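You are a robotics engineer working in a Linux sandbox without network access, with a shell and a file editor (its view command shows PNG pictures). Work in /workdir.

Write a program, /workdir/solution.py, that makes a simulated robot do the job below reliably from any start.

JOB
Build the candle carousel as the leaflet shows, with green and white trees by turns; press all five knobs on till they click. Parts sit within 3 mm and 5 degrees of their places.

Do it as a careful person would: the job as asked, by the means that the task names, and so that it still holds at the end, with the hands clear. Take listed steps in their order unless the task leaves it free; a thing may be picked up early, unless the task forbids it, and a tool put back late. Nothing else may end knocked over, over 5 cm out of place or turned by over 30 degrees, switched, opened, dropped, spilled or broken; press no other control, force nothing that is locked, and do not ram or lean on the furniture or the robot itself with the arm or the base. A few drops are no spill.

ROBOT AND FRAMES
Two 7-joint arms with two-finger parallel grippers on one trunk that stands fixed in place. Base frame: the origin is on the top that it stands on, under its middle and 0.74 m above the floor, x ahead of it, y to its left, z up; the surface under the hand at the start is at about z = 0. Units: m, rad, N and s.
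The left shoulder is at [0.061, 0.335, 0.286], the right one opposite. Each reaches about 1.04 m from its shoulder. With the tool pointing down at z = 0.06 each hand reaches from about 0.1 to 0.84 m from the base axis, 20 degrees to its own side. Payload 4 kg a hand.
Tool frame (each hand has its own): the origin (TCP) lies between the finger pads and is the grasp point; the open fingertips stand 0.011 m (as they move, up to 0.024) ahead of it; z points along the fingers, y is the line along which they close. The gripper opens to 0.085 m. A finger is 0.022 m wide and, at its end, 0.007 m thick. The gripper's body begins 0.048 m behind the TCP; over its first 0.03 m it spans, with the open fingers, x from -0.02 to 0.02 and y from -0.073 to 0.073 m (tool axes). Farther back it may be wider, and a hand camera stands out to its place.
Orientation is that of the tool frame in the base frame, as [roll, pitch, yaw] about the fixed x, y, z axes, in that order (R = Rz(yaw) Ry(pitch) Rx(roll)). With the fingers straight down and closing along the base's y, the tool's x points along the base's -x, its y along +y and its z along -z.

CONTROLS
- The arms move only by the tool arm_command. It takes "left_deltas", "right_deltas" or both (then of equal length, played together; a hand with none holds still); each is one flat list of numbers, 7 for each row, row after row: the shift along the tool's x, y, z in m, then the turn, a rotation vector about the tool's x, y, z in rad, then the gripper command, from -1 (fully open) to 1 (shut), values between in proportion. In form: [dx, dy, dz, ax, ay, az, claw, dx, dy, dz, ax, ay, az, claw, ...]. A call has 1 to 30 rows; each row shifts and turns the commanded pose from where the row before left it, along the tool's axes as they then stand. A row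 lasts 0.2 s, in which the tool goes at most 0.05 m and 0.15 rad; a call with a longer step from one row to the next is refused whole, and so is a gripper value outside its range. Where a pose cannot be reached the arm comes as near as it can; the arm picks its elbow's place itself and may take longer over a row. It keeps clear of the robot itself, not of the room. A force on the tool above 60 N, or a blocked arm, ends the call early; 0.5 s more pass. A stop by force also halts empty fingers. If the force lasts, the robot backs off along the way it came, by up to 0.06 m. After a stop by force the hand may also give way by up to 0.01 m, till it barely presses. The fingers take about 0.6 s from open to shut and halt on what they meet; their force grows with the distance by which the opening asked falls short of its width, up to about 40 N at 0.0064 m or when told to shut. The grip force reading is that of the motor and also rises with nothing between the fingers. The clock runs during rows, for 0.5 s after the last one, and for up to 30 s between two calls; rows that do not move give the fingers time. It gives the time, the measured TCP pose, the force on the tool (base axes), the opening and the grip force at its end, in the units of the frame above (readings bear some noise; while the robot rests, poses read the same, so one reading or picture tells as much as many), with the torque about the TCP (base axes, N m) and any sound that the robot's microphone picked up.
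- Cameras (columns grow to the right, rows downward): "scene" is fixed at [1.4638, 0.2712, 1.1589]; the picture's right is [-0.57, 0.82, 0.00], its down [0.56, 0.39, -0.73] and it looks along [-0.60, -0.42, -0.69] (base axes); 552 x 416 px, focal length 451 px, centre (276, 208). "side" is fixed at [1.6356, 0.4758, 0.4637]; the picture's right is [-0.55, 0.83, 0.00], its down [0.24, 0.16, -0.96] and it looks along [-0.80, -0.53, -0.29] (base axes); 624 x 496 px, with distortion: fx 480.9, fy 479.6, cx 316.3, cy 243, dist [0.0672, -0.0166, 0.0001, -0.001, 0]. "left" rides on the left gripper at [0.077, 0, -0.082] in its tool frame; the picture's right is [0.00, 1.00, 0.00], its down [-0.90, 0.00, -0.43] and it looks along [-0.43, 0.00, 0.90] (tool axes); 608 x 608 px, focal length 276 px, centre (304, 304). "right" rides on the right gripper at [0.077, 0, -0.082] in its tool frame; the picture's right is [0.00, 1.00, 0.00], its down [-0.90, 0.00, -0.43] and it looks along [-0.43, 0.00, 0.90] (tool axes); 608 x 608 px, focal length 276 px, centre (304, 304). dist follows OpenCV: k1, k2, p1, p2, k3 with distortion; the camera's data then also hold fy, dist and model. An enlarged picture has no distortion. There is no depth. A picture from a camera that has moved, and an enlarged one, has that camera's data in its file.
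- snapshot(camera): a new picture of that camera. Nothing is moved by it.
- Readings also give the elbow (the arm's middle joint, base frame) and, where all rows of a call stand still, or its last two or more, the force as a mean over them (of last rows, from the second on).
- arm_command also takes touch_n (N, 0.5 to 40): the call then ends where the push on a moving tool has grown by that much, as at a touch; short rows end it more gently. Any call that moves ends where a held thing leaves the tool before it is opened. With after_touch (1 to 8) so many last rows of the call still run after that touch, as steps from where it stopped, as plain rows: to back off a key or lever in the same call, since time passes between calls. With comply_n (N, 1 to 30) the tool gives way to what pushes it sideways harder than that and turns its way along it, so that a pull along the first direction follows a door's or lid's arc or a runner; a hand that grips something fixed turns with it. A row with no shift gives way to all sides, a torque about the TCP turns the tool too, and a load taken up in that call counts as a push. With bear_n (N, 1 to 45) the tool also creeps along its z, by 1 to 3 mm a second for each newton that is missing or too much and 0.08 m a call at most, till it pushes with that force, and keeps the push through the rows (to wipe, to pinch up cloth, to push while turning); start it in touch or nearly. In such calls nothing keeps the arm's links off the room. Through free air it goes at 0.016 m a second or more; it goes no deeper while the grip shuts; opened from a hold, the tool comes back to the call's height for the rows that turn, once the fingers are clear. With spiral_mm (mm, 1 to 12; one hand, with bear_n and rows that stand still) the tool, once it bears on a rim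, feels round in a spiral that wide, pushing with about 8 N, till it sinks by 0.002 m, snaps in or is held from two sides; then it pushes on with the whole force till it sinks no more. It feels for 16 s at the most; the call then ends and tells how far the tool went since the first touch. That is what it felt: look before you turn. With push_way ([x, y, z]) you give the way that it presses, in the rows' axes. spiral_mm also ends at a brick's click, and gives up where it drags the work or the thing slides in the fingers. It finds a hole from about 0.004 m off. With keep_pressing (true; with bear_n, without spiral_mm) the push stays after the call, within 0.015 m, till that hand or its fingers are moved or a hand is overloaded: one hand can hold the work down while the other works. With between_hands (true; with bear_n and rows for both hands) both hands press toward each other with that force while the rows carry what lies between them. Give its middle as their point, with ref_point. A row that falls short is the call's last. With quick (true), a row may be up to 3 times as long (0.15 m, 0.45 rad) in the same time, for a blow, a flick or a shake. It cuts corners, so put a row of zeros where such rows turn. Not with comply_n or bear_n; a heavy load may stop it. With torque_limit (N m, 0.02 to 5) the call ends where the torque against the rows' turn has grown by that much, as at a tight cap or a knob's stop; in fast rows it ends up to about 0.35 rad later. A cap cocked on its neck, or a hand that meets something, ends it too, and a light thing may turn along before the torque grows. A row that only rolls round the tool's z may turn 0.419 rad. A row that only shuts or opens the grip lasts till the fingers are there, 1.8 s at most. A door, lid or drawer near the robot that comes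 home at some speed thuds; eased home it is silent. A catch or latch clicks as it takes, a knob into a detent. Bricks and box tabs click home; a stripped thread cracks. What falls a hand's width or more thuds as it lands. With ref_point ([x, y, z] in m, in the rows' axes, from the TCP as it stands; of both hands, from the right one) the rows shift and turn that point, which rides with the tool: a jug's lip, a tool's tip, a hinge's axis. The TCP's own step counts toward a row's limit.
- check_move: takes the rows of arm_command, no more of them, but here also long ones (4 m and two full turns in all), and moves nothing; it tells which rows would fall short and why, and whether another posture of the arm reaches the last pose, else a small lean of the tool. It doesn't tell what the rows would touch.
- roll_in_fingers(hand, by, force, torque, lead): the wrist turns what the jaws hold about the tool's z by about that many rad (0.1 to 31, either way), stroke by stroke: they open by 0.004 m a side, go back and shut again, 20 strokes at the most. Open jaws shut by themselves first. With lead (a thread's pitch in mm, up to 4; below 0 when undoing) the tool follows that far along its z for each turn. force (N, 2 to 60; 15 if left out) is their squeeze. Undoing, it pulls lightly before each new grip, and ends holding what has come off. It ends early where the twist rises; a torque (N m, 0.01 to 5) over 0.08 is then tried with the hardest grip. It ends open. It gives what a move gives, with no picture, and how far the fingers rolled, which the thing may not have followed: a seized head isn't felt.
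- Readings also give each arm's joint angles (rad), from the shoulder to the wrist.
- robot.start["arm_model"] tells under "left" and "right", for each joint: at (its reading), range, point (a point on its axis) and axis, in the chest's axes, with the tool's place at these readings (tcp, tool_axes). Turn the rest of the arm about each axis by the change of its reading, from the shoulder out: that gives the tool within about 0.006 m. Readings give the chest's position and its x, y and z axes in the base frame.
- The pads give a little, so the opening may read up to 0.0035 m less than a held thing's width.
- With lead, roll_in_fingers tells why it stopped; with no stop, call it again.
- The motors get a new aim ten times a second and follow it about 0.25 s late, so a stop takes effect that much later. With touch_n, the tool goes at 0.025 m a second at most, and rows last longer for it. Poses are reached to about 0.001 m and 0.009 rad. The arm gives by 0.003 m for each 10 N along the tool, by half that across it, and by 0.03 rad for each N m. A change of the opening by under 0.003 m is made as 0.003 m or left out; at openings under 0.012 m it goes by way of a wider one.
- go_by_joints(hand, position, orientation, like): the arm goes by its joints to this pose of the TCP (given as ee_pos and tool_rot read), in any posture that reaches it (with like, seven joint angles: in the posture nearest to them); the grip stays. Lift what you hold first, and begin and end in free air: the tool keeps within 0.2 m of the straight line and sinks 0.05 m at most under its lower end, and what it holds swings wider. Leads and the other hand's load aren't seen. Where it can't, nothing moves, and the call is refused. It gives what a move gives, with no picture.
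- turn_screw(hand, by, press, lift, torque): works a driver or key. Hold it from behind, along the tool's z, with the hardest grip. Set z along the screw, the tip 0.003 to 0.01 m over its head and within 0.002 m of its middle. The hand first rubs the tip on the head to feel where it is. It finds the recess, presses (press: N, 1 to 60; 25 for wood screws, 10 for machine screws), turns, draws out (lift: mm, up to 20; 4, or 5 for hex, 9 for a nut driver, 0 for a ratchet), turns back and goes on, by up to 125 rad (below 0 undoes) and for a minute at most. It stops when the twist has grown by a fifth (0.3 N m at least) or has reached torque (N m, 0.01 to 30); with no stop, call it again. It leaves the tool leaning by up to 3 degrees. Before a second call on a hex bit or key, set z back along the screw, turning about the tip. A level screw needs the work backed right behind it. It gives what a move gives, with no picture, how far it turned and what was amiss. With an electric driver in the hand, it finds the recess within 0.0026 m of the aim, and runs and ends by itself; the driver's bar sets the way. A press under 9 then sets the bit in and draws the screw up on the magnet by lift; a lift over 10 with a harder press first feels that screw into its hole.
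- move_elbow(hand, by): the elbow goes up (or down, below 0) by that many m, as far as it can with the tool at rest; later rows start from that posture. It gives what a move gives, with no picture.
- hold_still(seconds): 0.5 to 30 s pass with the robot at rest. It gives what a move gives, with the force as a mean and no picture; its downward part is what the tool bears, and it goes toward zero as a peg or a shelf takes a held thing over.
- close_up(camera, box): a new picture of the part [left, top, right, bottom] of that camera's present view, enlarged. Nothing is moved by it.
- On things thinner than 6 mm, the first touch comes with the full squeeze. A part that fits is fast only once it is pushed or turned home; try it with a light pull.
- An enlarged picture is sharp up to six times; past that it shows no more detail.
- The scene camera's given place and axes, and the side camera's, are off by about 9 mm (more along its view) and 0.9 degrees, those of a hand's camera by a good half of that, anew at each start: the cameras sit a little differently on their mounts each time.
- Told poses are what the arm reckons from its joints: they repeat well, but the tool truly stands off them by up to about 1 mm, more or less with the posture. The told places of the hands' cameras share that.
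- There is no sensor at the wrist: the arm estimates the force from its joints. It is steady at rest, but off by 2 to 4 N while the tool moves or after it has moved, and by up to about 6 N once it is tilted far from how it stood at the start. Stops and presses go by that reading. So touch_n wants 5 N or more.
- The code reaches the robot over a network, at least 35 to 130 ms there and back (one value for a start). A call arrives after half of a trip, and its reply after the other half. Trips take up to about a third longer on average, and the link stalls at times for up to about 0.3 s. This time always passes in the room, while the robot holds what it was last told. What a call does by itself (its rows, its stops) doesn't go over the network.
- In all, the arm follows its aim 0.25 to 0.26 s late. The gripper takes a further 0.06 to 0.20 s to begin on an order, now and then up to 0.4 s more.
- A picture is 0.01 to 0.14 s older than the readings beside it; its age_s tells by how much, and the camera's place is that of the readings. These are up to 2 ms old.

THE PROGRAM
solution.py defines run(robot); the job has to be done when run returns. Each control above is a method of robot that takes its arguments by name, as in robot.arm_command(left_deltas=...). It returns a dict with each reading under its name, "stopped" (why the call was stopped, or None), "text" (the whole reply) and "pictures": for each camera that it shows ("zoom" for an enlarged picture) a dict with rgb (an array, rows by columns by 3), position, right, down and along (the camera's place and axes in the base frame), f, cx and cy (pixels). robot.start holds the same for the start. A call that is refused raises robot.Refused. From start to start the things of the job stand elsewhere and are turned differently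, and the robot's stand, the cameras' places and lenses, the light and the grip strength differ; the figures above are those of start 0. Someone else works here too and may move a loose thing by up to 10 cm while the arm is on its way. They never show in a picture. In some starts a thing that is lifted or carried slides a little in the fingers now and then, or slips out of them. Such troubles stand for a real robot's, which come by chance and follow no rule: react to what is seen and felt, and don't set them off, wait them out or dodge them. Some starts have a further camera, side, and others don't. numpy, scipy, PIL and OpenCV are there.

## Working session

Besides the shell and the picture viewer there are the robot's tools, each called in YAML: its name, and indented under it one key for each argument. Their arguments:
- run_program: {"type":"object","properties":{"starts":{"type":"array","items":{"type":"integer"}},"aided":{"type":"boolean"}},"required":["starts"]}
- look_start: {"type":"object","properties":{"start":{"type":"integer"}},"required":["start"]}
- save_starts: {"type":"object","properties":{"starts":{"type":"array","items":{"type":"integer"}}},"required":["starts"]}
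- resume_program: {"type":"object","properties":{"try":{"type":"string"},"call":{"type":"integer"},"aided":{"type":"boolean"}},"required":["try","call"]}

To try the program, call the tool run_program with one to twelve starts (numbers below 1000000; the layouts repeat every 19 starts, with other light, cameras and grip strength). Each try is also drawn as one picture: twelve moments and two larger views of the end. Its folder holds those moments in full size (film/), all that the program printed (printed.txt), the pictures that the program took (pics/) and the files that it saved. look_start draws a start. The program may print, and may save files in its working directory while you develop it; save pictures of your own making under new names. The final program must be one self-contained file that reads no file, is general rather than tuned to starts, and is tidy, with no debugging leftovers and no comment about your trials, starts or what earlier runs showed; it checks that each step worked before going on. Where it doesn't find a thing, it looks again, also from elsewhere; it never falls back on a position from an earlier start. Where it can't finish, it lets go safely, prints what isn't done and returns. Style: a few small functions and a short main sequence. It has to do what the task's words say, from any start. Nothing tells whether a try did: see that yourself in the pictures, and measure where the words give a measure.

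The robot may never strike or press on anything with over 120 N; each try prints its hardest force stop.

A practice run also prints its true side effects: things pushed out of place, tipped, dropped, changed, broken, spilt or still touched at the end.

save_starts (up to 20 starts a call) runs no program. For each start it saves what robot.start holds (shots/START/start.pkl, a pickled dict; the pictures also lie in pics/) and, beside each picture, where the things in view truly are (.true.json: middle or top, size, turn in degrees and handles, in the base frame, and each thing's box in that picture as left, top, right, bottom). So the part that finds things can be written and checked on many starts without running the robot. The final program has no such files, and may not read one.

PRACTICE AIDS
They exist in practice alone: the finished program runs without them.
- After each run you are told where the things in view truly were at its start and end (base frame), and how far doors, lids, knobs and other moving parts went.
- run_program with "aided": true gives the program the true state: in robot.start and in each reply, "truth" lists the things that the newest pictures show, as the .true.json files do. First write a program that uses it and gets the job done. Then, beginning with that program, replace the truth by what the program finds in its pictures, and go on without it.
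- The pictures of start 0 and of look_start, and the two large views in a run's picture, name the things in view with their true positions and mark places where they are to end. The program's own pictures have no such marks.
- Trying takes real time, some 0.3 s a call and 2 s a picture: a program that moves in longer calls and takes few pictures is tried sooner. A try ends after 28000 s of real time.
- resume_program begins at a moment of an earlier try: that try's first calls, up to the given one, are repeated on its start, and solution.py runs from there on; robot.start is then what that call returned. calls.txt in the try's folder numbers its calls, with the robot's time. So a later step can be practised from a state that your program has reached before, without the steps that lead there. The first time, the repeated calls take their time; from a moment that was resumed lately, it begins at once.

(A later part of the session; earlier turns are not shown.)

```bash
cd /workdir && cat src/a_*.py src/b_*.py src/c_*.py
```

```text
"""Builds the candle carousel. Lengths are in mm, angles in rad, poses are 4 x 4 matrices."""
import functools
import itertools

import cv2
import numpy as np
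from numpy.linalg import inv, norm
from scipy.optimize import least_squares
from scipy.spatial.transform import Rotation

UP = np.array([0.0, 0.0, 1.0])
QUARTER = np.pi / 2


class Trouble(Exception):
    """A step did not work out."""


# ---------------------------------------------------------------- geometry

def pose(place=(0, 0, 0), turn=np.eye(3)):
    matrix = np.zeros(np.broadcast_shapes(np.shape(place)[:-1], turn.shape[:-2]) + (4, 4))
    matrix[..., :3, :3], matrix[..., :3, 3], matrix[..., 3, 3] = turn, place, 1
    return matrix


def twist(x):
    return pose(x[:3], Rotation.from_rotvec(x[3:]).as_matrix())


def untwist(matrix):
    return np.r_[matrix[:3, 3], Rotation.from_matrix(matrix[:3, :3]).as_rotvec()]


def spun(angle, place=(0, 0, 0)):
    return twist([*place, 0, 0, angle])


def raised(matrix, height):
    return pose(np.multiply.outer(height, UP)) @ matrix


def put(matrix, points):
    return points @ matrix[..., :3, :3].swapaxes(-1, -2) + matrix[..., None, :3, 3]


def unit(vectors):
    return vectors / np.maximum(norm(vectors, axis=-1, keepdims=True), 1e-9)


def polar(radius, angle, height=0.0):
    return np.stack(np.broadcast_arrays(radius * np.cos(angle), radius * np.sin(angle), height), -1)


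def wrapped(angle, period=2 * np.pi):
    return (angle + period / 2) % period - period / 2


def line(a, b, step):
    return np.linspace(a, b, int(np.ceil(norm(np.subtract(b, a)) / step)) + 1)


def circle(radius, step):
    return np.linspace(0, 2 * np.pi, int(2 * np.pi * radius / step) + 6, endpoint=False)


def grid(*axes):
    return np.stack(np.meshgrid(*axes, indexing="ij"), -1).reshape(-1, len(axes)).astype(float)


def plate(half, height):
    return np.array([(x * half, y * half, height) for x, y in ((1, 1), (-1, 1), (-1, -1), (1, -1))])


def box(*spans):
    corners = grid(*spans)
    return [corners[list(side)] for side in
            ((0, 1, 3, 2), (4, 5, 7, 6), (0, 1, 5, 4), (2, 3, 7, 6), (0, 2, 6, 4), (1, 3, 7, 5))]


class Lathe:
    """A turned body: a closed, counter-clockwise (radius, height) profile about an upright axis."""

    def __init__(self, *profile, at=(0, 0, 0)):
        foot = min(height for _, height in profile)
        self.profile, self.at = np.array(profile, float) - (0, foot), at + foot * UP
        self.sides = np.roll(self.profile, -1, 0) - self.profile
        self.normals = unit(self.sides[:, ::-1] * (1, -1))
        section = np.zeros((self.profile.max(0)[::-1] * 10 + 4).astype(int), np.uint8)
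        cv2.fillPoly(section, [np.round(self.profile * 10).astype(np.int32)], 1)
        self.section = cv2.erode(section, np.ones((3, 3))) > 0

    def cloud(self, step):
        rings = np.vstack([line(a, a + side, step) for a, side in zip(self.profile, self.sides)
                           if a[0] or side[0]])
        return self.at + np.vstack([polar(r, circle(r, step), z) for r, z in rings])

    def edges(self, eye, step):
        """Yields points and tangents of the creases and silhouettes that face the eye."""
        eye = eye - self.at
        distance, bearing = max(norm(eye[:2]), 1e-6), np.arctan2(eye[1], eye[0])
        for (r, z), side, before, after in zip(self.profile, self.sides, np.roll(self.normals, 1, 0),
                                               self.normals):
            if r == 0:
                continue
            angle = circle(r, step)
            facing = [n[0] * (distance * np.cos(angle - bearing) - r) + n[1] * (eye[2] - z) > 0
                      for n in (before, after)]
            convex, sharp = before[0] * after[1] > before[1] * after[0], before @ after < 0.8
            angle = angle[(facing[0] != facing[1]) & convex | facing[0] & facing[1] & sharp]
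            yield self.at + polar(r, angle, z), polar(1, angle + QUARTER)
            if side[1] > 0:
                flank = line((r, z), (r, z) + side, step)[1:-1]
                cosine = (flank @ after - after[1] * eye[2]) / (after[0] * distance)
                flank, spread = flank[abs(cosine) < 1], np.arccos(cosine[abs(cosine) < 1])
                for angle in (bearing + spread, bearing - spread):
                    yield self.at + polar(flank[:, 0], angle, flank[:, 1]), polar(side[0], angle, side[1])

    def holds(self, points):
        points = (points - self.at) * 10 + (0, 0, 0.5)
        row = np.clip(points[..., 2].astype(int), -1, len(self.section) - 1)
        column = np.minimum(np.hypot(points[..., 0], points[..., 1]) + 0.5, self.section.shape[1] - 1)
        return self.section[row, column.astype(int)]


class Shape:
    """A rigid thing made of turned bodies and flat four-sided faces; its foot is at the origin."""

    def __init__(self, name, lathes, faces, colour=None, core=None, halo=None, crisp=None, grip=None,
                 period=0.0, lies=()):
        self.name, self.lathes, self.faces = name, lathes, faces
        self.colour, self.core, self.halo = colour, core, halo  # the core shows this colour, the halo does not
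        self.crisp = crisp or faces  # polygons whose edges show
        self.grip = grip  # width, lowest place of the fingertips, zone of the axis for the pads
        self.period = period  # turn about the axis that leaves it looking the same; 0 if round
        self.lies = lies  # tilts at which it rests on its side
        points = self.cloud(3)
        self.middle = UP * points[:, 2].max() / 2
        self.size = norm(points - self.middle, axis=1).max()

    @functools.cache
    def cloud(self, step):
        clouds = [lathe.cloud(step) for lathe in self.lathes]
        for a, b, c, d in self.faces:
            near = line(a, b, step)
            clouds += [line(p, q, step) for p, q in zip(near, np.linspace(d, c, len(near)))]
        return np.vstack(clouds)

    def edges(self, eye, step):
        """Points and tangents of the edges that an eye at this place sees."""
        found = [edge for lathe in self.lathes for edge in lathe.edges(eye, step)]
        for face in self.crisp:
            for a, b in zip(face, np.roll(face, -1, 0)):
                points = line(a, b, step)[1:-1]
                found.append((points, np.tile(b - a, (len(points), 1))))
        points, tangents = (np.vstack(x) for x in zip(*found))
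        rays = points[:, None] + unit(eye - points)[:, None] * np.geomspace(0.7, 150, 36)[:, None]
        shown = np.ones(len(points), bool)
        for lathe in self.lathes:
            shown &= ~lathe.holds(rays).any(1)
        return points[shown], unit(tangents[shown])


class Part:
    """A thing in the room. One with a host (another part or a hand) moves with it."""

    def __init__(self, shape, place, host=None):
        self.shape = shape
        self.attach(host, place)

    def attach(self, host, place):
        self.host = host
        self.pose = place

    @property
    def pose(self):
        return self.host.pose @ self.local if self.host else self.local

    @pose.setter
    def pose(self, place):
        self.local = inv(self.host.pose) @ place if self.host else place

    @property
    def middle(self):
        return put(self.pose, self.shape.middle)[0]

    def cloud(self, step):
        return put(self.pose, self.shape.cloud(step))


# ---------------------------------------------------------------- the kit

def tube(inner, outer, low, high, at=(0, 0, 0)):
    return Lathe((inner, low), (outer, low), (outer, high), (inner, high), at=at)


def solid(*outline, at=(0, 0, 0)):
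    return Lathe((0, outline[0][1]), *outline, (0, outline[-1][1]), at=at)


def ring(radius, height):
    return polar(radius, np.arange(16) * np.pi / 8, height)


def around(radius, first=0.0, height=0.0):
    return polar(radius, first + QUARTER * np.arange(4), height)


def border(corners, scale):
    """Points along a polygon that is scaled about its middle."""
    corners = corners.mean(0) + scale * (corners - corners.mean(0))
    return np.vstack([line(corners[k - 1], corners[k], 35)[1:] for k in range(4)])


def tray(name, half):
    outer, inner = plate(half, 12), plate(half - 5, 12)
    rim = [np.array([outer[k - 1], outer[k], inner[k], inner[k - 1]]) for k in range(4)]
    return Shape(name, [], [plate(half - 5, 6), *rim], "grey", border(outer, 0.95), border(outer, 1.08), [outer],
                 period=QUARTER)


def leaflet():
    sheet = np.array([(0, -210, 4), (0, 210, 4), (-148, 210, 261), (-148, -210, 261)])
    return Shape("leaflet", [], [sheet], "white", border(sheet, 0.88), border(sheet, 1.12), period=2 * np.pi)


def tree(colour):
    body = solid((12, 0), (12, 13.3), (7, 25.3), (9.85, 25.3), (4.5, 37.4), (7, 37.4), (0.7, 53))
    return Shape(colour + " tree", [body], [], colour, np.vstack([ring(8, 8), ring(4, 28)]),
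                 grip=(24, 3, 0, 13), lies=(100,))


def fan():
    blade = np.array([(13, -3.7, -1.7), (70, -12.3, -5.7), (70, 12.3, 5.7), (13, 3.7, 1.7)]) + 7 * UP
    blades = [put(spun(k * np.pi / 4), blade) for k in range(8)]
    return Shape("fan", [tube(3, 13, 0, 24)], blades, "red", ring(9, 24), grip=(26, 14, 13, 24),
                 period=np.pi / 4)


RINGS, SOCKETS, PEGS = around(78, 0, 15), around(63, QUARTER / 2, 15), around(33, 0, 6.5)
BASE = Shape("base",
             [solid((100, 0), (100, 15), (14, 15), (14, 19), (2.9, 19), (2.9, 31), (1.5, 34))]
             + [tube(20.5, 22.2, 0, 8, at) for at in RINGS] + [tube(6.3, 8.8, 0, 13, at) for at in SOCKETS],
             [], "wood", ring(40, 15), period=QUARTER)
TURNTABLE = Shape("turntable",
                  [solid((50, 0), (50, 6.5), (9, 6.5), (9, 18), (7, 24), (7, 70), (4.45, 75), (4.45, 122.4),
                         (2.45, 122.4), (2.45, 153.5), (1.5, 156))]
                  + [solid((2.95, 0), (2.95, 6.5), (1.9, 8.5), at=at) for at in PEGS],
                  [], "wood", ring(42, 6.5), grip=(9, 100, 100, 122), period=QUARTER)
GREEN_TREE, WHITE_TREE = tree("green"), tree("white")
PILLAR = Shape("pillar",
               [solid((4, 0), (5, 1), (5, 10.5), (7.5, 10.5), (7.5, 18), (5.75, 21.3), (7.5, 24.3), (7.5, 80),
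                      (5.75, 83), (7.5, 86), (7.5, 96), (3.8, 96), (3.8, 108), (2, 111))],
               [], "wood", np.vstack([ring(4, z) for z in (30, 55, 90)]), grip=(15, 62, 62, 96), lies=(90,))
HOLDER = Shape("holder", [tube(6, 10, 0, 11)], [], "grey")
CANDLE = Shape("candle",
               [Lathe((0, 0), (17.6, 0), (19, 1), (19, 17), (18.3, 17), (18.3, 15.3), (0, 15.3))],
               [], "red", ring(14, 15.3), grip=(38, 9.5, 1, 17))
ROOF = Shape("roof",
             [tube(5.66, 13, 6, 20)] + [solid((5, 5.99), (5, 6), at=at) for at in around(63, QUARTER / 2)],
             [plate(57, 6)], "red", ring(9.5, 20), grip=(26, 8, 6, 20), period=QUARTER)
PILLAR_TIP = Shape("pillar's tip", [solid((3.8, 0), (3.8, 6), (2, 9))], [])
SPINDLE = Shape("spindle", [solid((4.45, -8), (4.45, 0), (2.45, 0), (2.45, 31.1), (1.5, 33.6))], [])
KNOB = Shape("knob", [solid((9, 0), (9, 10), (8.5, 14), (7.5, 16.2), (6, 18), (3, 20), (0.5, 20.5))],
             [], "red", np.vstack([ring(6, 5), ring(5, 14)]), ring(17, 10), grip=(18, 2, 0, 11), lies=(90,))
FAN = fan()
TOP_KNOB = Shape("top knob", [solid((9, 0), (9, 10), (5, 16.3), (0.8, 31.2))],
                 [], "wood", np.vstack([ring(6, 5), ring(2, 18)]), grip=(18, 2, 0, 10), lies=(90, 111))
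SMALL_TRAY, LARGE_TRAY, LEAFLET = tray("small tray", 134), tray("large tray", 145), leaflet()


def fingertip(opening):
    """How far the fingertips stand ahead of the grasp point."""
    return min(24.0, np.sqrt(57.1 ** 2 - (opening / 2 - 5) ** 2) - 32)


@functools.cache
def hand(opening):
    """The hand with its cameras and wrist, in the tool frame."""
    tip, gap = fingertip(opening), opening / 2
    faces = (box((-19, 19), np.array((-1, 1)) * max(gap + 33, 66), (-101, tip - 66))
             + box((-55, -30), (-18, 18), (-120, -82)) + box((30, 64), (-12, 12), (-125, -97))
             + box((64, 103), (-20, 20), (-120, -73)) + box((0, 81), (-47, 47), (-160, -137)))
    for side in (-1, 1):
        faces += (box((-11, 11), (side * gap, side * (gap + 7)), (tip - 38, tip))
                  + box((-8, 8), (side * (gap + 7), side * (gap + 14.5)), (tip - 45, tip - 5))
                  + box((-15, 15), (side * (gap + 2), side * (gap + 33)), (tip - 66, tip - 40))
                  + box((-15, 15), (side * (gap + 33), side * max(gap + 33, 54)), (tip - 66, tip - 52)))
    wrist = solid((50, -360), (50, -250), (39, -200), (39, -101))
    return Shape("hand", [wrist], faces)


# ---------------------------------------------------------------- seeing

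GOOD_MATCH = 0.2


class View:
    """A picture, where it was taken from, and the things that may hide others in it."""

    def __init__(self, picture, camera, gains, screens):
        self.camera, self.eye = camera, camera[:3, 3]
        self.screens = [part for part in screens if part.shape.colour != "grey"]
        self.f, self.centre = picture["f"], np.array([picture["cx"], picture["cy"]]) - 0.5
        self.rgb = cv2.GaussianBlur(np.float32(picture["rgb"] * gains / 255), (0, 0), 0.8).clip(0, 1)
        self.lab = cv2.cvtColor(self.rgb, cv2.COLOR_RGB2Lab)
        self.limit, self.cell = np.array(self.rgb.shape[1::-1]) - 1, 0.012 * self.f
        self.inside = np.pad(np.ones(self.limit[::-1] - 1, bool), 1)

    def pixels(self, points):
        local = (points - self.eye) @ self.camera[:3, :3]
        return self.f * local[..., :2] / np.maximum(local[..., 2:], 1) + self.centre

    def scale(self, point):
        return self.f / norm(point - self.eye)

    def read(self, image, pixels, *layer):
        x, y = np.moveaxis(np.clip(pixels + 0.5, 0, self.limit).astype(int), -1, 0)
        return image[(*layer, y, x)]

    def colours(self):
        r, g, b = cv2.split(np.log(cv2.GaussianBlur(self.rgb, (0, 0), 1.2) + 0.01))
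        red, green = (r - g > 0.6) & (r - g > 1.5 * (g - b)), r - g < -0.2
        plain, pale = ~red & ~green, r - b < 0.55
        return {"red": red, "green": green, "wood": plain & (r - b > 0.48),
                "grey": plain & pale & (g < -0.5), "white": plain & pale & (g > -1.2)}

    def edge_maps(self):
        """Edge strength from 0 to 1, for eight directions of the edge's normal."""
        dx, dy = (cv2.Sobel(self.lab, -1, i, 1 - i, scale=1 / 8) for i in (1, 0))
        slopes = np.array([norm(dx * np.cos(a) + dy * np.sin(a), axis=2) for a in np.arange(8) * np.pi / 8])
        slopes = np.maximum(slopes - np.roll(slopes, 4, 0), 0).astype(np.float32)
        return slopes / (slopes + 1.5)

    def cells(self, points):
        index = (np.clip(self.pixels(points), -self.cell, self.limit + self.cell) / self.cell + 1).astype(int)
        return index[:, 1], index[:, 0]

    @functools.lru_cache(64)
    def depths(self, shape, place):
        """A coarse map of how near a shape with this pose, given as bytes, comes to the camera."""
        cloud = put(np.frombuffer(place).reshape(4, 4), shape.cloud(2))
        depth = np.full((self.limit[::-1] / self.cell + 3).astype(int), 1e4)
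        np.minimum.at(depth, self.cells(cloud), norm(cloud - self.eye, axis=1))
        return cv2.erode(depth, np.ones((3, 3)))

    def unhidden(self, points, part):
        pixels, cells, distance = self.pixels(points), self.cells(points), norm(points - self.eye, axis=1)
        shown = ((pixels > 4) & (pixels < self.limit - 4)).all(1)
        for other in self.screens:
            if other is not part:
                shown &= self.depths(other.shape, other.pose.tobytes())[cells] > distance - 8
        return shown

    def outline(self, part, spacing):
        """The part's visible edges, about spacing pixels apart: points and normals in the picture."""
        step = spacing / self.scale(part.middle)
        points, tangents = part.shape.edges(put(inv(part.pose), self.eye)[0], step)
        points, tangents = put(part.pose, points), tangents @ part.pose[:3, :3].T
        shown = self.unhidden(points, part)
        along = unit(self.pixels(points + 0.1 * tangents) - self.pixels(points))
        return points[shown], along[shown, ::-1] * (1, -1)

    def nearest_edges(self, pixels, normals, spread):
        """For each pixel: how far along its normal the likeliest edge lies, and how clear that is."""
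        steps = np.arange(-3 * spread - 3, 3 * spread + 3.1, 0.5)
        spots = (pixels[:, None] + normals[:, None] * steps[:, None]).astype(np.float32)
        sideways = (normals[:, None, ::-1] * (1, -1)).astype(np.float32)
        across = sum(cv2.remap(self.lab, spots + k * sideways, None, cv2.INTER_LINEAR,
                               borderMode=cv2.BORDER_REPLICATE) for k in range(-2, 3))
        slope = norm(across[:, 4:] - across[:, :-4], axis=2) / 10
        before, here, after, steps = slope[:, :-2], slope[:, 1:-1], slope[:, 2:], steps[3:-3]
        peaks = (here >= before) & (here >= after)
        offsets = steps + peaks * 0.25 * (before - after) / np.minimum(before - 2 * here + after, -1e-6)
        clarity = peaks * (here / (here + 2)) ** 2 * np.exp(-0.5 * (offsets / spread) ** 2)
        best = np.arange(len(pixels)), clarity.argmax(1)
        return offsets[best], clarity[best]

    def sweep(self, part, shifts, slack):
        """How well the part's edges match at each of these shifts, give or take slack."""
        points, normals = self.outline(part, 8)
        if len(points) < 8:
            return np.zeros(len(shifts))
        keep = slice(None, None, len(points) // 120 + 1)
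        layers = np.round(np.arctan2(normals[keep, 1], normals[keep, 0]) * 8 / np.pi).astype(int) % 8
        maps = self.widened(int(np.ceil(slack * self.scale(part.middle))))
        return self.read(maps, self.pixels(points[keep] + shifts[:, None]), layers).mean(1)

    @functools.lru_cache(4)
    def widened(self, pixels):
        return np.array([cv2.blur(cv2.dilate(layer, np.ones((2 * pixels + 1,) * 2)), (pixels | 1,) * 2)
                         for layer in self.edge_maps])

    def tint(self, part, shifts=np.zeros((1, 3))):
        """How well the colours fit the part at each of these shifts, from 0 to 1."""
        def share(points):
            points = put(part.pose, points)
            pixels = self.pixels(points[self.unhidden(points + shifts.mean(0), part) | (len(shifts) > 1)]
                                 + shifts[:, None])
            return self.read(self.colours[part.shape.colour] & self.inside, pixels).sum(1) / max(pixels.shape[1], 1)

        return share(part.shape.core) * (1 if part.shape.halo is None else 1 - share(part.shape.halo))


def fit(views, part, sigma, frame=None):
    """Moves the part's edges onto those in the views. Sigma is how far it may shift and turn in frame.

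    Returns how well it then matches (0 to 1) and how firmly each way of moving is fixed."""
    frame = pose(part.middle) if frame is None else frame
    sigma, start, x = np.array(sigma), inv(frame) @ part.pose, np.zeros(6)
    for spreads in ((5, 3, 2), (2, 1.4, 1)):
        outlines = [(view, put(inv(part.pose), points), normals) for view in views
                    for points, normals in [view.outline(part, 4)] if len(points) > 12]
        if not outlines:
            return 0.0, np.diag(sigma ** -2.0)
        for spread in spreads:
            slopes, offsets, clarity = [], [], []
            nudged = frame @ np.array([twist(x + d) for d in np.diag(sigma * 1e-3)]) @ start
            for view, points, normals in outlines:
                pixels = view.pixels(put(part.pose, points))
                slopes.append(((view.pixels(put(nudged, points)) - pixels) * normals).sum(2).T * 1e3)
                for pile, values in zip((offsets, clarity), view.nearest_edges(pixels, normals, spread)):
                    pile.append(values)
            slopes, offsets, clarity = (np.concatenate(pile) for pile in (slopes, offsets, clarity))
            change = np.zeros(6)
            for _ in range(6):
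                weights = 0.3 * clarity / (spread ** 2 + 3 * (offsets - slopes @ change) ** 2)
                firmness = slopes.T @ (slopes * weights[:, None]) + np.eye(6)
                change = np.linalg.solve(firmness, slopes.T @ (weights * offsets) - x / sigma)
            x += change * sigma
            part.pose = frame @ twist(x) @ start
    return clarity.mean(), firmness / np.outer(sigma, sigma)


def locate(view, part, reach, sigma, frame=None):
    """Looks for the part within reach of where it is thought to be, along the frame's x and y, and fits it."""
    frame = pose(part.middle) if frame is None else frame
    step = max(reach / 12, 0.7)
    shifts = grid(*[np.arange(-reach, reach + 0.1, step)] * 2) @ frame[:3, :2].T
    scores = view.sweep(part, shifts, step / 2) * (1 - 0.1 * (norm(shifts, axis=1) / reach) ** 2)
    part.pose = pose(shifts[scores.argmax()]) @ part.pose
    return fit([view], part, sigma, pose(shifts[scores.argmax()]) @ frame)[0]


def find_turn(view, part, span):
    """Turns a part that spins freely, by span at most, until it and what stands on it match the view."""
    start, riders = part.pose, [other for other in view.screens if other.host is part]

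    def match(turn):
        part.pose = start @ spun(turn)
        points, normals = (np.vstack(pile) for pile in zip(*(view.outline(x, 3) for x in (part, *riders))))
        keep = abs(norm(put(inv(start), points)[:, :2], axis=1) - 33) < 13
        if not keep.any():
            return 0.0
        return view.nearest_edges(view.pixels(points[keep]), normals[keep], 1.5)[1].sum() / (keep.sum() + 20)

    part.pose = start @ spun(max(sorted(np.arange(-span, span, 0.02), key=abs), key=match))


def refit(view, part, span=0.2):
    """Measures anew a part of the carousel, after those that carry it; tells how well it matches."""
    if part.host:
        refit(view, part.host)
    start, sigma = part.pose, (1.5, 1.5, 0.05, 0.002, 0.002, 0.02)
    if part.shape in (TURNTABLE, FAN):
        find_turn(view, part, span)
    match = fit([view], part, sigma, pose(start[:3, 3]))[0]
    if match < GOOD_MATCH:
        match = locate(view, part, 3 if part.host else 8, sigma, pose(start[:3, 3]))
    if match < GOOD_MATCH:
        part.pose = start
    return match


def looseness(part):
    """How far a part that rests on something level may be off from where it is thought to be."""
    tilt = 0.002 if part.pose[2, 2] > 0.99 else 0.05
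    return 3, 3, 0.1, tilt, tilt, 0.1


def resting_poses(shape, tilt, step):
    """Poses of a shape that rests at the origin with this tilt, turned all round."""
    rest = twist([0, 0, 0, 0, np.radians(tilt), 0])
    if tilt:
        rest[:3, 3] = -put(rest, shape.middle)[0] * (1, 1, 0) - put(rest, shape.cloud(2))[:, 2].min() * UP
    period = 2 * np.pi if tilt else shape.period
    count = max(int(np.ceil(period / min(3 * step / shape.size, 0.27))), 1)
    return [spun(period * k / count) @ rest for k in range(count)]


def search(view, shape, spots, step):
    """The best match for the shape standing or lying on one of the spots, and how good it is."""
    guesses = []
    for rest in (rest for tilt in (0, *shape.lies) for rest in resting_poses(shape, tilt, step)):
        likely = spots[view.tint(Part(shape, rest), spots) > 0.5]
        _, patch = np.unique(likely[:, :2] // (30 + 1.5 * shape.size), axis=0, return_inverse=True)
        for members in (likely[patch == k] for k in np.unique(patch)):
            middle = members.mean(0)
            scores = view.sweep(Part(shape, pose(middle) @ rest), members - middle, step / 2)
            guesses.append((scores.max(), pose(members[scores.argmax()]) @ rest))
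    best = 0.0, None
    for _, place in sorted(guesses, key=lambda guess: -guess[0])[:6]:
        part = Part(shape, place)
        match = fit([view], part, looseness(part))[0] * min(view.tint(part)[0] / 0.85, 1) ** 2
        match *= min(view.unhidden(part.cloud(5), part).mean() / 0.7, 1)
        best = max(best, (match, part), key=lambda pair: pair[0])
    return best
```

```bash
cd /workdir && cat src/d_*.py src/e_*.py
```

```text
# ---------------------------------------------------------------- planning

SPINS = np.array([spun(k * np.pi / 12) for k in range(24)])
PLAY = 10  # the fingers open this much wider than the part
UPPER_ARM, FOREARM, WRIST = 420.8, 314.3, 309.5


def tool_pose(state):
    """State: place, bearing of the camera's side, roll, and tilt that lifts the camera. 0 points down."""
    state = np.asarray(state, float)
    turn = Rotation.from_euler("ZXY", state[..., 3:].reshape(-1, 3) * (1, 1, -1)).as_matrix() * (1, -1, -1)
    return pose(state[..., :3], turn.reshape(state.shape[:-1] + (3, 3)))


def state_of(tool):
    return np.r_[tool[:3, 3], Rotation.from_matrix(tool[:3, :3] * (1, -1, -1)).as_euler("ZXY") * (1, 1, -1)]


class Relief:
    """How high things stand on the table, seen from above, in cells of a millimetre."""
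    DEPTH, WIDTH = 1100, 1600

    def __init__(self, parts):
        heights = np.zeros((self.DEPTH, self.WIDTH), np.float32)
        for part in parts:
            cloud = part.cloud(2)
            np.maximum.at(heights.ravel(), self.cells(cloud), cloud[:, 2])
        self.widened = functools.cache(lambda margin: cv2.dilate(
            heights, cv2.getStructuringElement(cv2.MORPH_ELLIPSE, (2 * margin + 1,) * 2)))

    def cells(self, points):
        row, column = (points[..., 0] + 0.5).astype(int), (points[..., 1] + self.WIDTH / 2 + 0.5).astype(int)
        return np.clip(row * self.WIDTH + column, 0, self.DEPTH * self.WIDTH - 1)

    def lifts(self, points, *margins):
        """For each margin: how far each set of points must rise to be level with all that is so near."""
        cells = self.cells(points)
        return np.array([(self.widened(margin).take(cells) - points[..., 2]).max(-1) for margin in margins])


def strain(shoulder, tools):
    """How hard these poses are on an arm with its elbow up: 0 is easy, from 4 on it is out of reach."""
    axis = tools[..., :3, 2]
    wrist = tools[..., :3, 3] - WRIST * axis - shoulder
    span, side = norm(wrist, axis=-1, keepdims=True), unit(np.cross(UP, wrist))
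    bend = np.arccos(np.clip((span ** 2 + FOREARM ** 2 - UPPER_ARM ** 2) / (2 * span * FOREARM), -1, 1))
    forearm = np.cos(bend) * wrist / span + np.sin(bend) * np.cross(side, wrist / span)
    hinge = unit(np.cross(forearm, axis))
    swivel, pitch, roll = (np.arccos(np.clip((a * b).sum(-1), -1, 1))
                           for a, b in ((side, hinge), (forearm, axis), (hinge, -tools[..., :3, 1])))
    excess = [(span[..., 0] - 670) / 28, (380 - span[..., 0]) / 40, (swivel - 1.6) / 0.3,
              (pitch - 1.65) / 0.15, (0.7 - pitch) / 0.2, (roll - 1.8) / 0.48]
    return np.maximum(np.max(excess, 0), 0) ** 2


def awkwardness(shoulder, relief, own, tools, shape):
    """What it costs to bring the hand straight down to each pose, around a part with relief own."""
    cost = strain(shoulder, tools) + 30 * np.maximum(abs(tools[:, 2, 1]) - 0.05, 0)
    cost[cost > 4] = np.inf
    for step in (20, 7):
        tried = np.isfinite(cost)
        points = put(tools[tried], hand(shape.grip[0] + PLAY).cloud(step))
        lifts = np.vstack([own.lifts(points, 2, 12), relief.lifts(points, 3, 5, 8, 12)])
        cost[tried] += np.where(lifts[[0, 2]].max(0) > -0.9, np.inf, 0)
    above = raised(tools[tried], lifts.max(0) + 15)
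    cost[tried] += (2, 0.7) @ (lifts[3:5] > -0.9) + 0.5 * strain(shoulder, above)
    return cost


@functools.cache
def grasps(shape):
    """Tool poses in the part's frame with its axis across the pads, and the cost of each."""
    width, lowest, *zone = shape.grip
    tilt, back, low = grid(np.radians(np.arange(-30, 91, 5)), (-8, -5, -2, 1, 4, 8, 11),
                           lowest + np.array([-4, 0, 3, 12])).T
    side = np.where(tilt < 0, -1, 1)
    corner = tool_pose(np.c_[-side * back, 0 * low, low, 0 * low, 0 * low, tilt])
    tools = corner @ pose(np.c_[11 * side, 0 * low, 0 * low - fingertip(width)])
    x, _, z = np.moveaxis(put(inv(tools), np.outer(np.arange(*zone, 0.5) + 0.25, UP)), -1, 0)
    held = (abs(x) < 10.5) & (abs(fingertip(width) - 19 - z) < 18.5)
    contact = held.sum(1) / 2 + 1e-9
    cost = 12 / contact + abs(tilt) * 2.5 + (held * abs(x)).sum(1) / contact / 10
    return [(cost[k], tools[k]) for k in np.argsort(cost) if contact[k] > 3.9]


def plan_transfer(shoulder, relief, part, goal, bound=20.0):
    """The best way, if it costs less than bound, to move the part to the goal: cost and grasp pose."""
    here, there, best = Relief([part]), Relief([Part(part.shape, goal)]), None
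    turns = np.subtract.outer(np.arange(24), np.arange(24)) * np.pi / 12
    alike = abs(wrapped(turns, part.shape.period or np.pi / 12)) < 0.01
    for cost, grasp in grasps(part.shape):
        if cost >= bound:
            break
        total = cost + awkwardness(shoulder, relief, here, part.pose @ SPINS @ grasp, part.shape)
        if total.min() < bound:
            leave = awkwardness(shoulder, relief, there, goal @ SPINS @ grasp, part.shape)
            total += np.where(alike, leave, np.inf).min(1)
        if total.min() < bound:
            bound, best = total.min(), part.pose @ SPINS[total.argmin()] @ grasp
    return bound, best


def plan_landing(shoulder, relief, part, goal):
    """The best of the goal's like turns for a part that is held: cost and that pose of the part."""
    goals = goal @ SPINS[::round(part.shape.period * 12 / np.pi) or 1]
    cost = awkwardness(shoulder, relief, Relief([Part(part.shape, goal)]), goals @ inv(part.local), part.shape)
    return cost.min(), goals[cost.argmin()]


def plan_route(shoulder, relief, body, start, end):
    """Tool states from above start to above end that keep the body's points low but clear of things."""
    start, end = state_of(start), state_of(end)
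    short, best = wrapped(end[3] - start[3]), (np.inf, None)
    for swing, detour in itertools.product((short, short - np.sign(short) * 2 * np.pi),
                                           grid((0, -70, 70, -140), (0, -70, 70))):
        end[3] = start[3] + swing
        count = int(max((norm(end[:2] - start[:2]) + 1.5 * norm(detour)) / 15, norm(end[3:] - start[3:]) / 0.12))
        share = np.linspace(0, 1, count + 2)
        states = start + np.outer(share, end - start)
        states[:, :2] += np.outer(np.sin(np.pi * share), detour)
        need = states[:, 2] + np.maximum(relief.lifts(put(tool_pose(states), body), 12)[0] + 12, 0)
        need = np.maximum.reduce([need, np.r_[need[1:], 0], np.r_[0, need[:-1]]])
        states[:, 2] = np.minimum(np.maximum.accumulate(need), np.maximum.accumulate(need[::-1])[::-1])
        worst = strain(shoulder, tool_pose(states)).max()
        cost = 5 * count + 3 * states[:, 2].max() + 20 * worst + 500 * max(worst - 4, 0)
        if cost < best[0]:
            best = cost, states
    return tool_pose(best[1])


# ---------------------------------------------------------------- one arm

def camera_pose(picture):
    axes = np.column_stack([picture["right"], picture["down"], picture["along"]])
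    return pose(np.multiply(picture["position"], 1000), Rotation.from_matrix(axes).as_matrix())


class Arm:
    """Moves one hand, keeps its latest readings and takes pictures with its camera."""

    def __init__(self, robot, name):
        self.robot, self.name, self.side = robot, name, 1 if name == "left" else -1
        self.read(robot.start)
        self.claw, self.load, self.heard, self.gains = -1.0, None, "", np.ones(3)
        self.hand = Part(hand(85), self.pose, self)
        self.lens = robot.start["pictures"][name]
        self.mount = inv(self.pose) @ camera_pose(self.lens)
        self.shoulder = 1000 * np.add(robot.start["chest position"], robot.start["arm_model"][name]["point"][1])
        self.rest = tool_pose([470, 430 * self.side, 370, 0, 0, 0])

    def read(self, reply):
        self.pose = pose(np.multiply(reply[self.name + "_ee_pos"], 1000),
                         Rotation.from_euler("xyz", reply[self.name + "_tool_rot"]).as_matrix())
        self.opening = 1000 * reply[self.name + "_gripper_width"]
        self.force = np.array(reply[self.name + "_force"])
        return reply

    def bearing(self, point):
        return np.arctan2(point[1] - self.shoulder[1], point[0] - self.shoulder[0])

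    def send(self, moves, **options):
        """Plays these steps of the tool; tells whether they all ran."""
        rows = [float(value) for move in moves for value in (*move[:3] / 1000, *move[3:], self.claw)]
        self.reply = self.read(self.robot.arm_command(**{self.name + "_deltas": rows}, **options))
        self.heard += self.reply.get("heard", "")
        return not self.reply["stopped"]

    def move(self, *poses, step=18.0, pause=3, **options):
        """Goes straight from pose to pose and rests for some rows; tells whether it got there."""
        moves = []
        for here, there in itertools.pairwise((self.pose, *poses)):
            way = untwist(inv(here) @ there)
            count = int(max(norm(way[:3]) / step, norm(way[3:]) / 0.13) + 1)
            between = [twist(way * k / count) for k in range(count + 1)]
            moves += [untwist(inv(a) @ b) for a, b in itertools.pairwise(between)]
        moves += [np.zeros(6)] * pause
        return (all(self.send(moves[k:k + 30], **options) for k in range(0, len(moves), 30))
                and norm(self.pose[:3, 3] - poses[-1][:3, 3]) < 12)

    def lower(self, tool, step):
        """Goes to the pose by feel; tells whether it got there."""
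        return self.move(tool, step=step, touch_n=TOUCH)

    def grip(self, opening):
        claw, self.claw = self.claw, float(np.clip(1 - opening / 42.5, -1, 1))
        if claw != self.claw:
            self.send([np.zeros(6)])
        self.hand.shape = hand(round(self.opening))

    def unfold(self, tool):
        """Goes by the joints to a pose, in the posture with the elbow up."""
        like = [self.bearing(tool[:3, 3]), 0.5, 0, 1.4, 0, 1.2, 0]
        self.read(self.robot.go_by_joints(
            hand=self.name, position=(tool[:3, 3] / 1000).tolist(), like=[float(q) for q in like],
            orientation=Rotation.from_matrix(tool[:3, :3]).as_euler("xyz").tolist()))

    def picture(self, point=None, radius=None):
        """A picture of all that the camera sees, or of what is within radius of a point."""
        if point is None:
            return self.robot.snapshot(camera=self.name)["pictures"][self.name]
        local = put(inv(self.pose @ self.mount), point)[0]
        size, depth = np.array(self.lens["rgb"].shape[1::-1]), max(local[2], 1)
        half = np.clip(self.lens["f"] * radius / depth, size.min() / 12, size.min() / 2)
        middle = np.clip(self.lens["f"] * local[:2] / depth + (self.lens["cx"], self.lens["cy"]), half, size - half)
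        corners = [int(value) for value in (*middle - half, *middle + half)]
        return self.robot.close_up(camera=self.name, box=corners)["pictures"]["zoom"]

    def viewpoint(self, point, distance, turn, tilt, slant=0.0):
        """A tool pose with the camera at a distance from the point, slant away from right above it."""
        bearing = self.bearing(point) + turn
        tool = tool_pose([0, 0, 0, bearing, 0, tilt])
        eye = point + distance * polar(np.sin(slant), bearing, np.cos(slant))
        return pose(eye - (tool @ self.mount)[:3, 3]) @ tool
```

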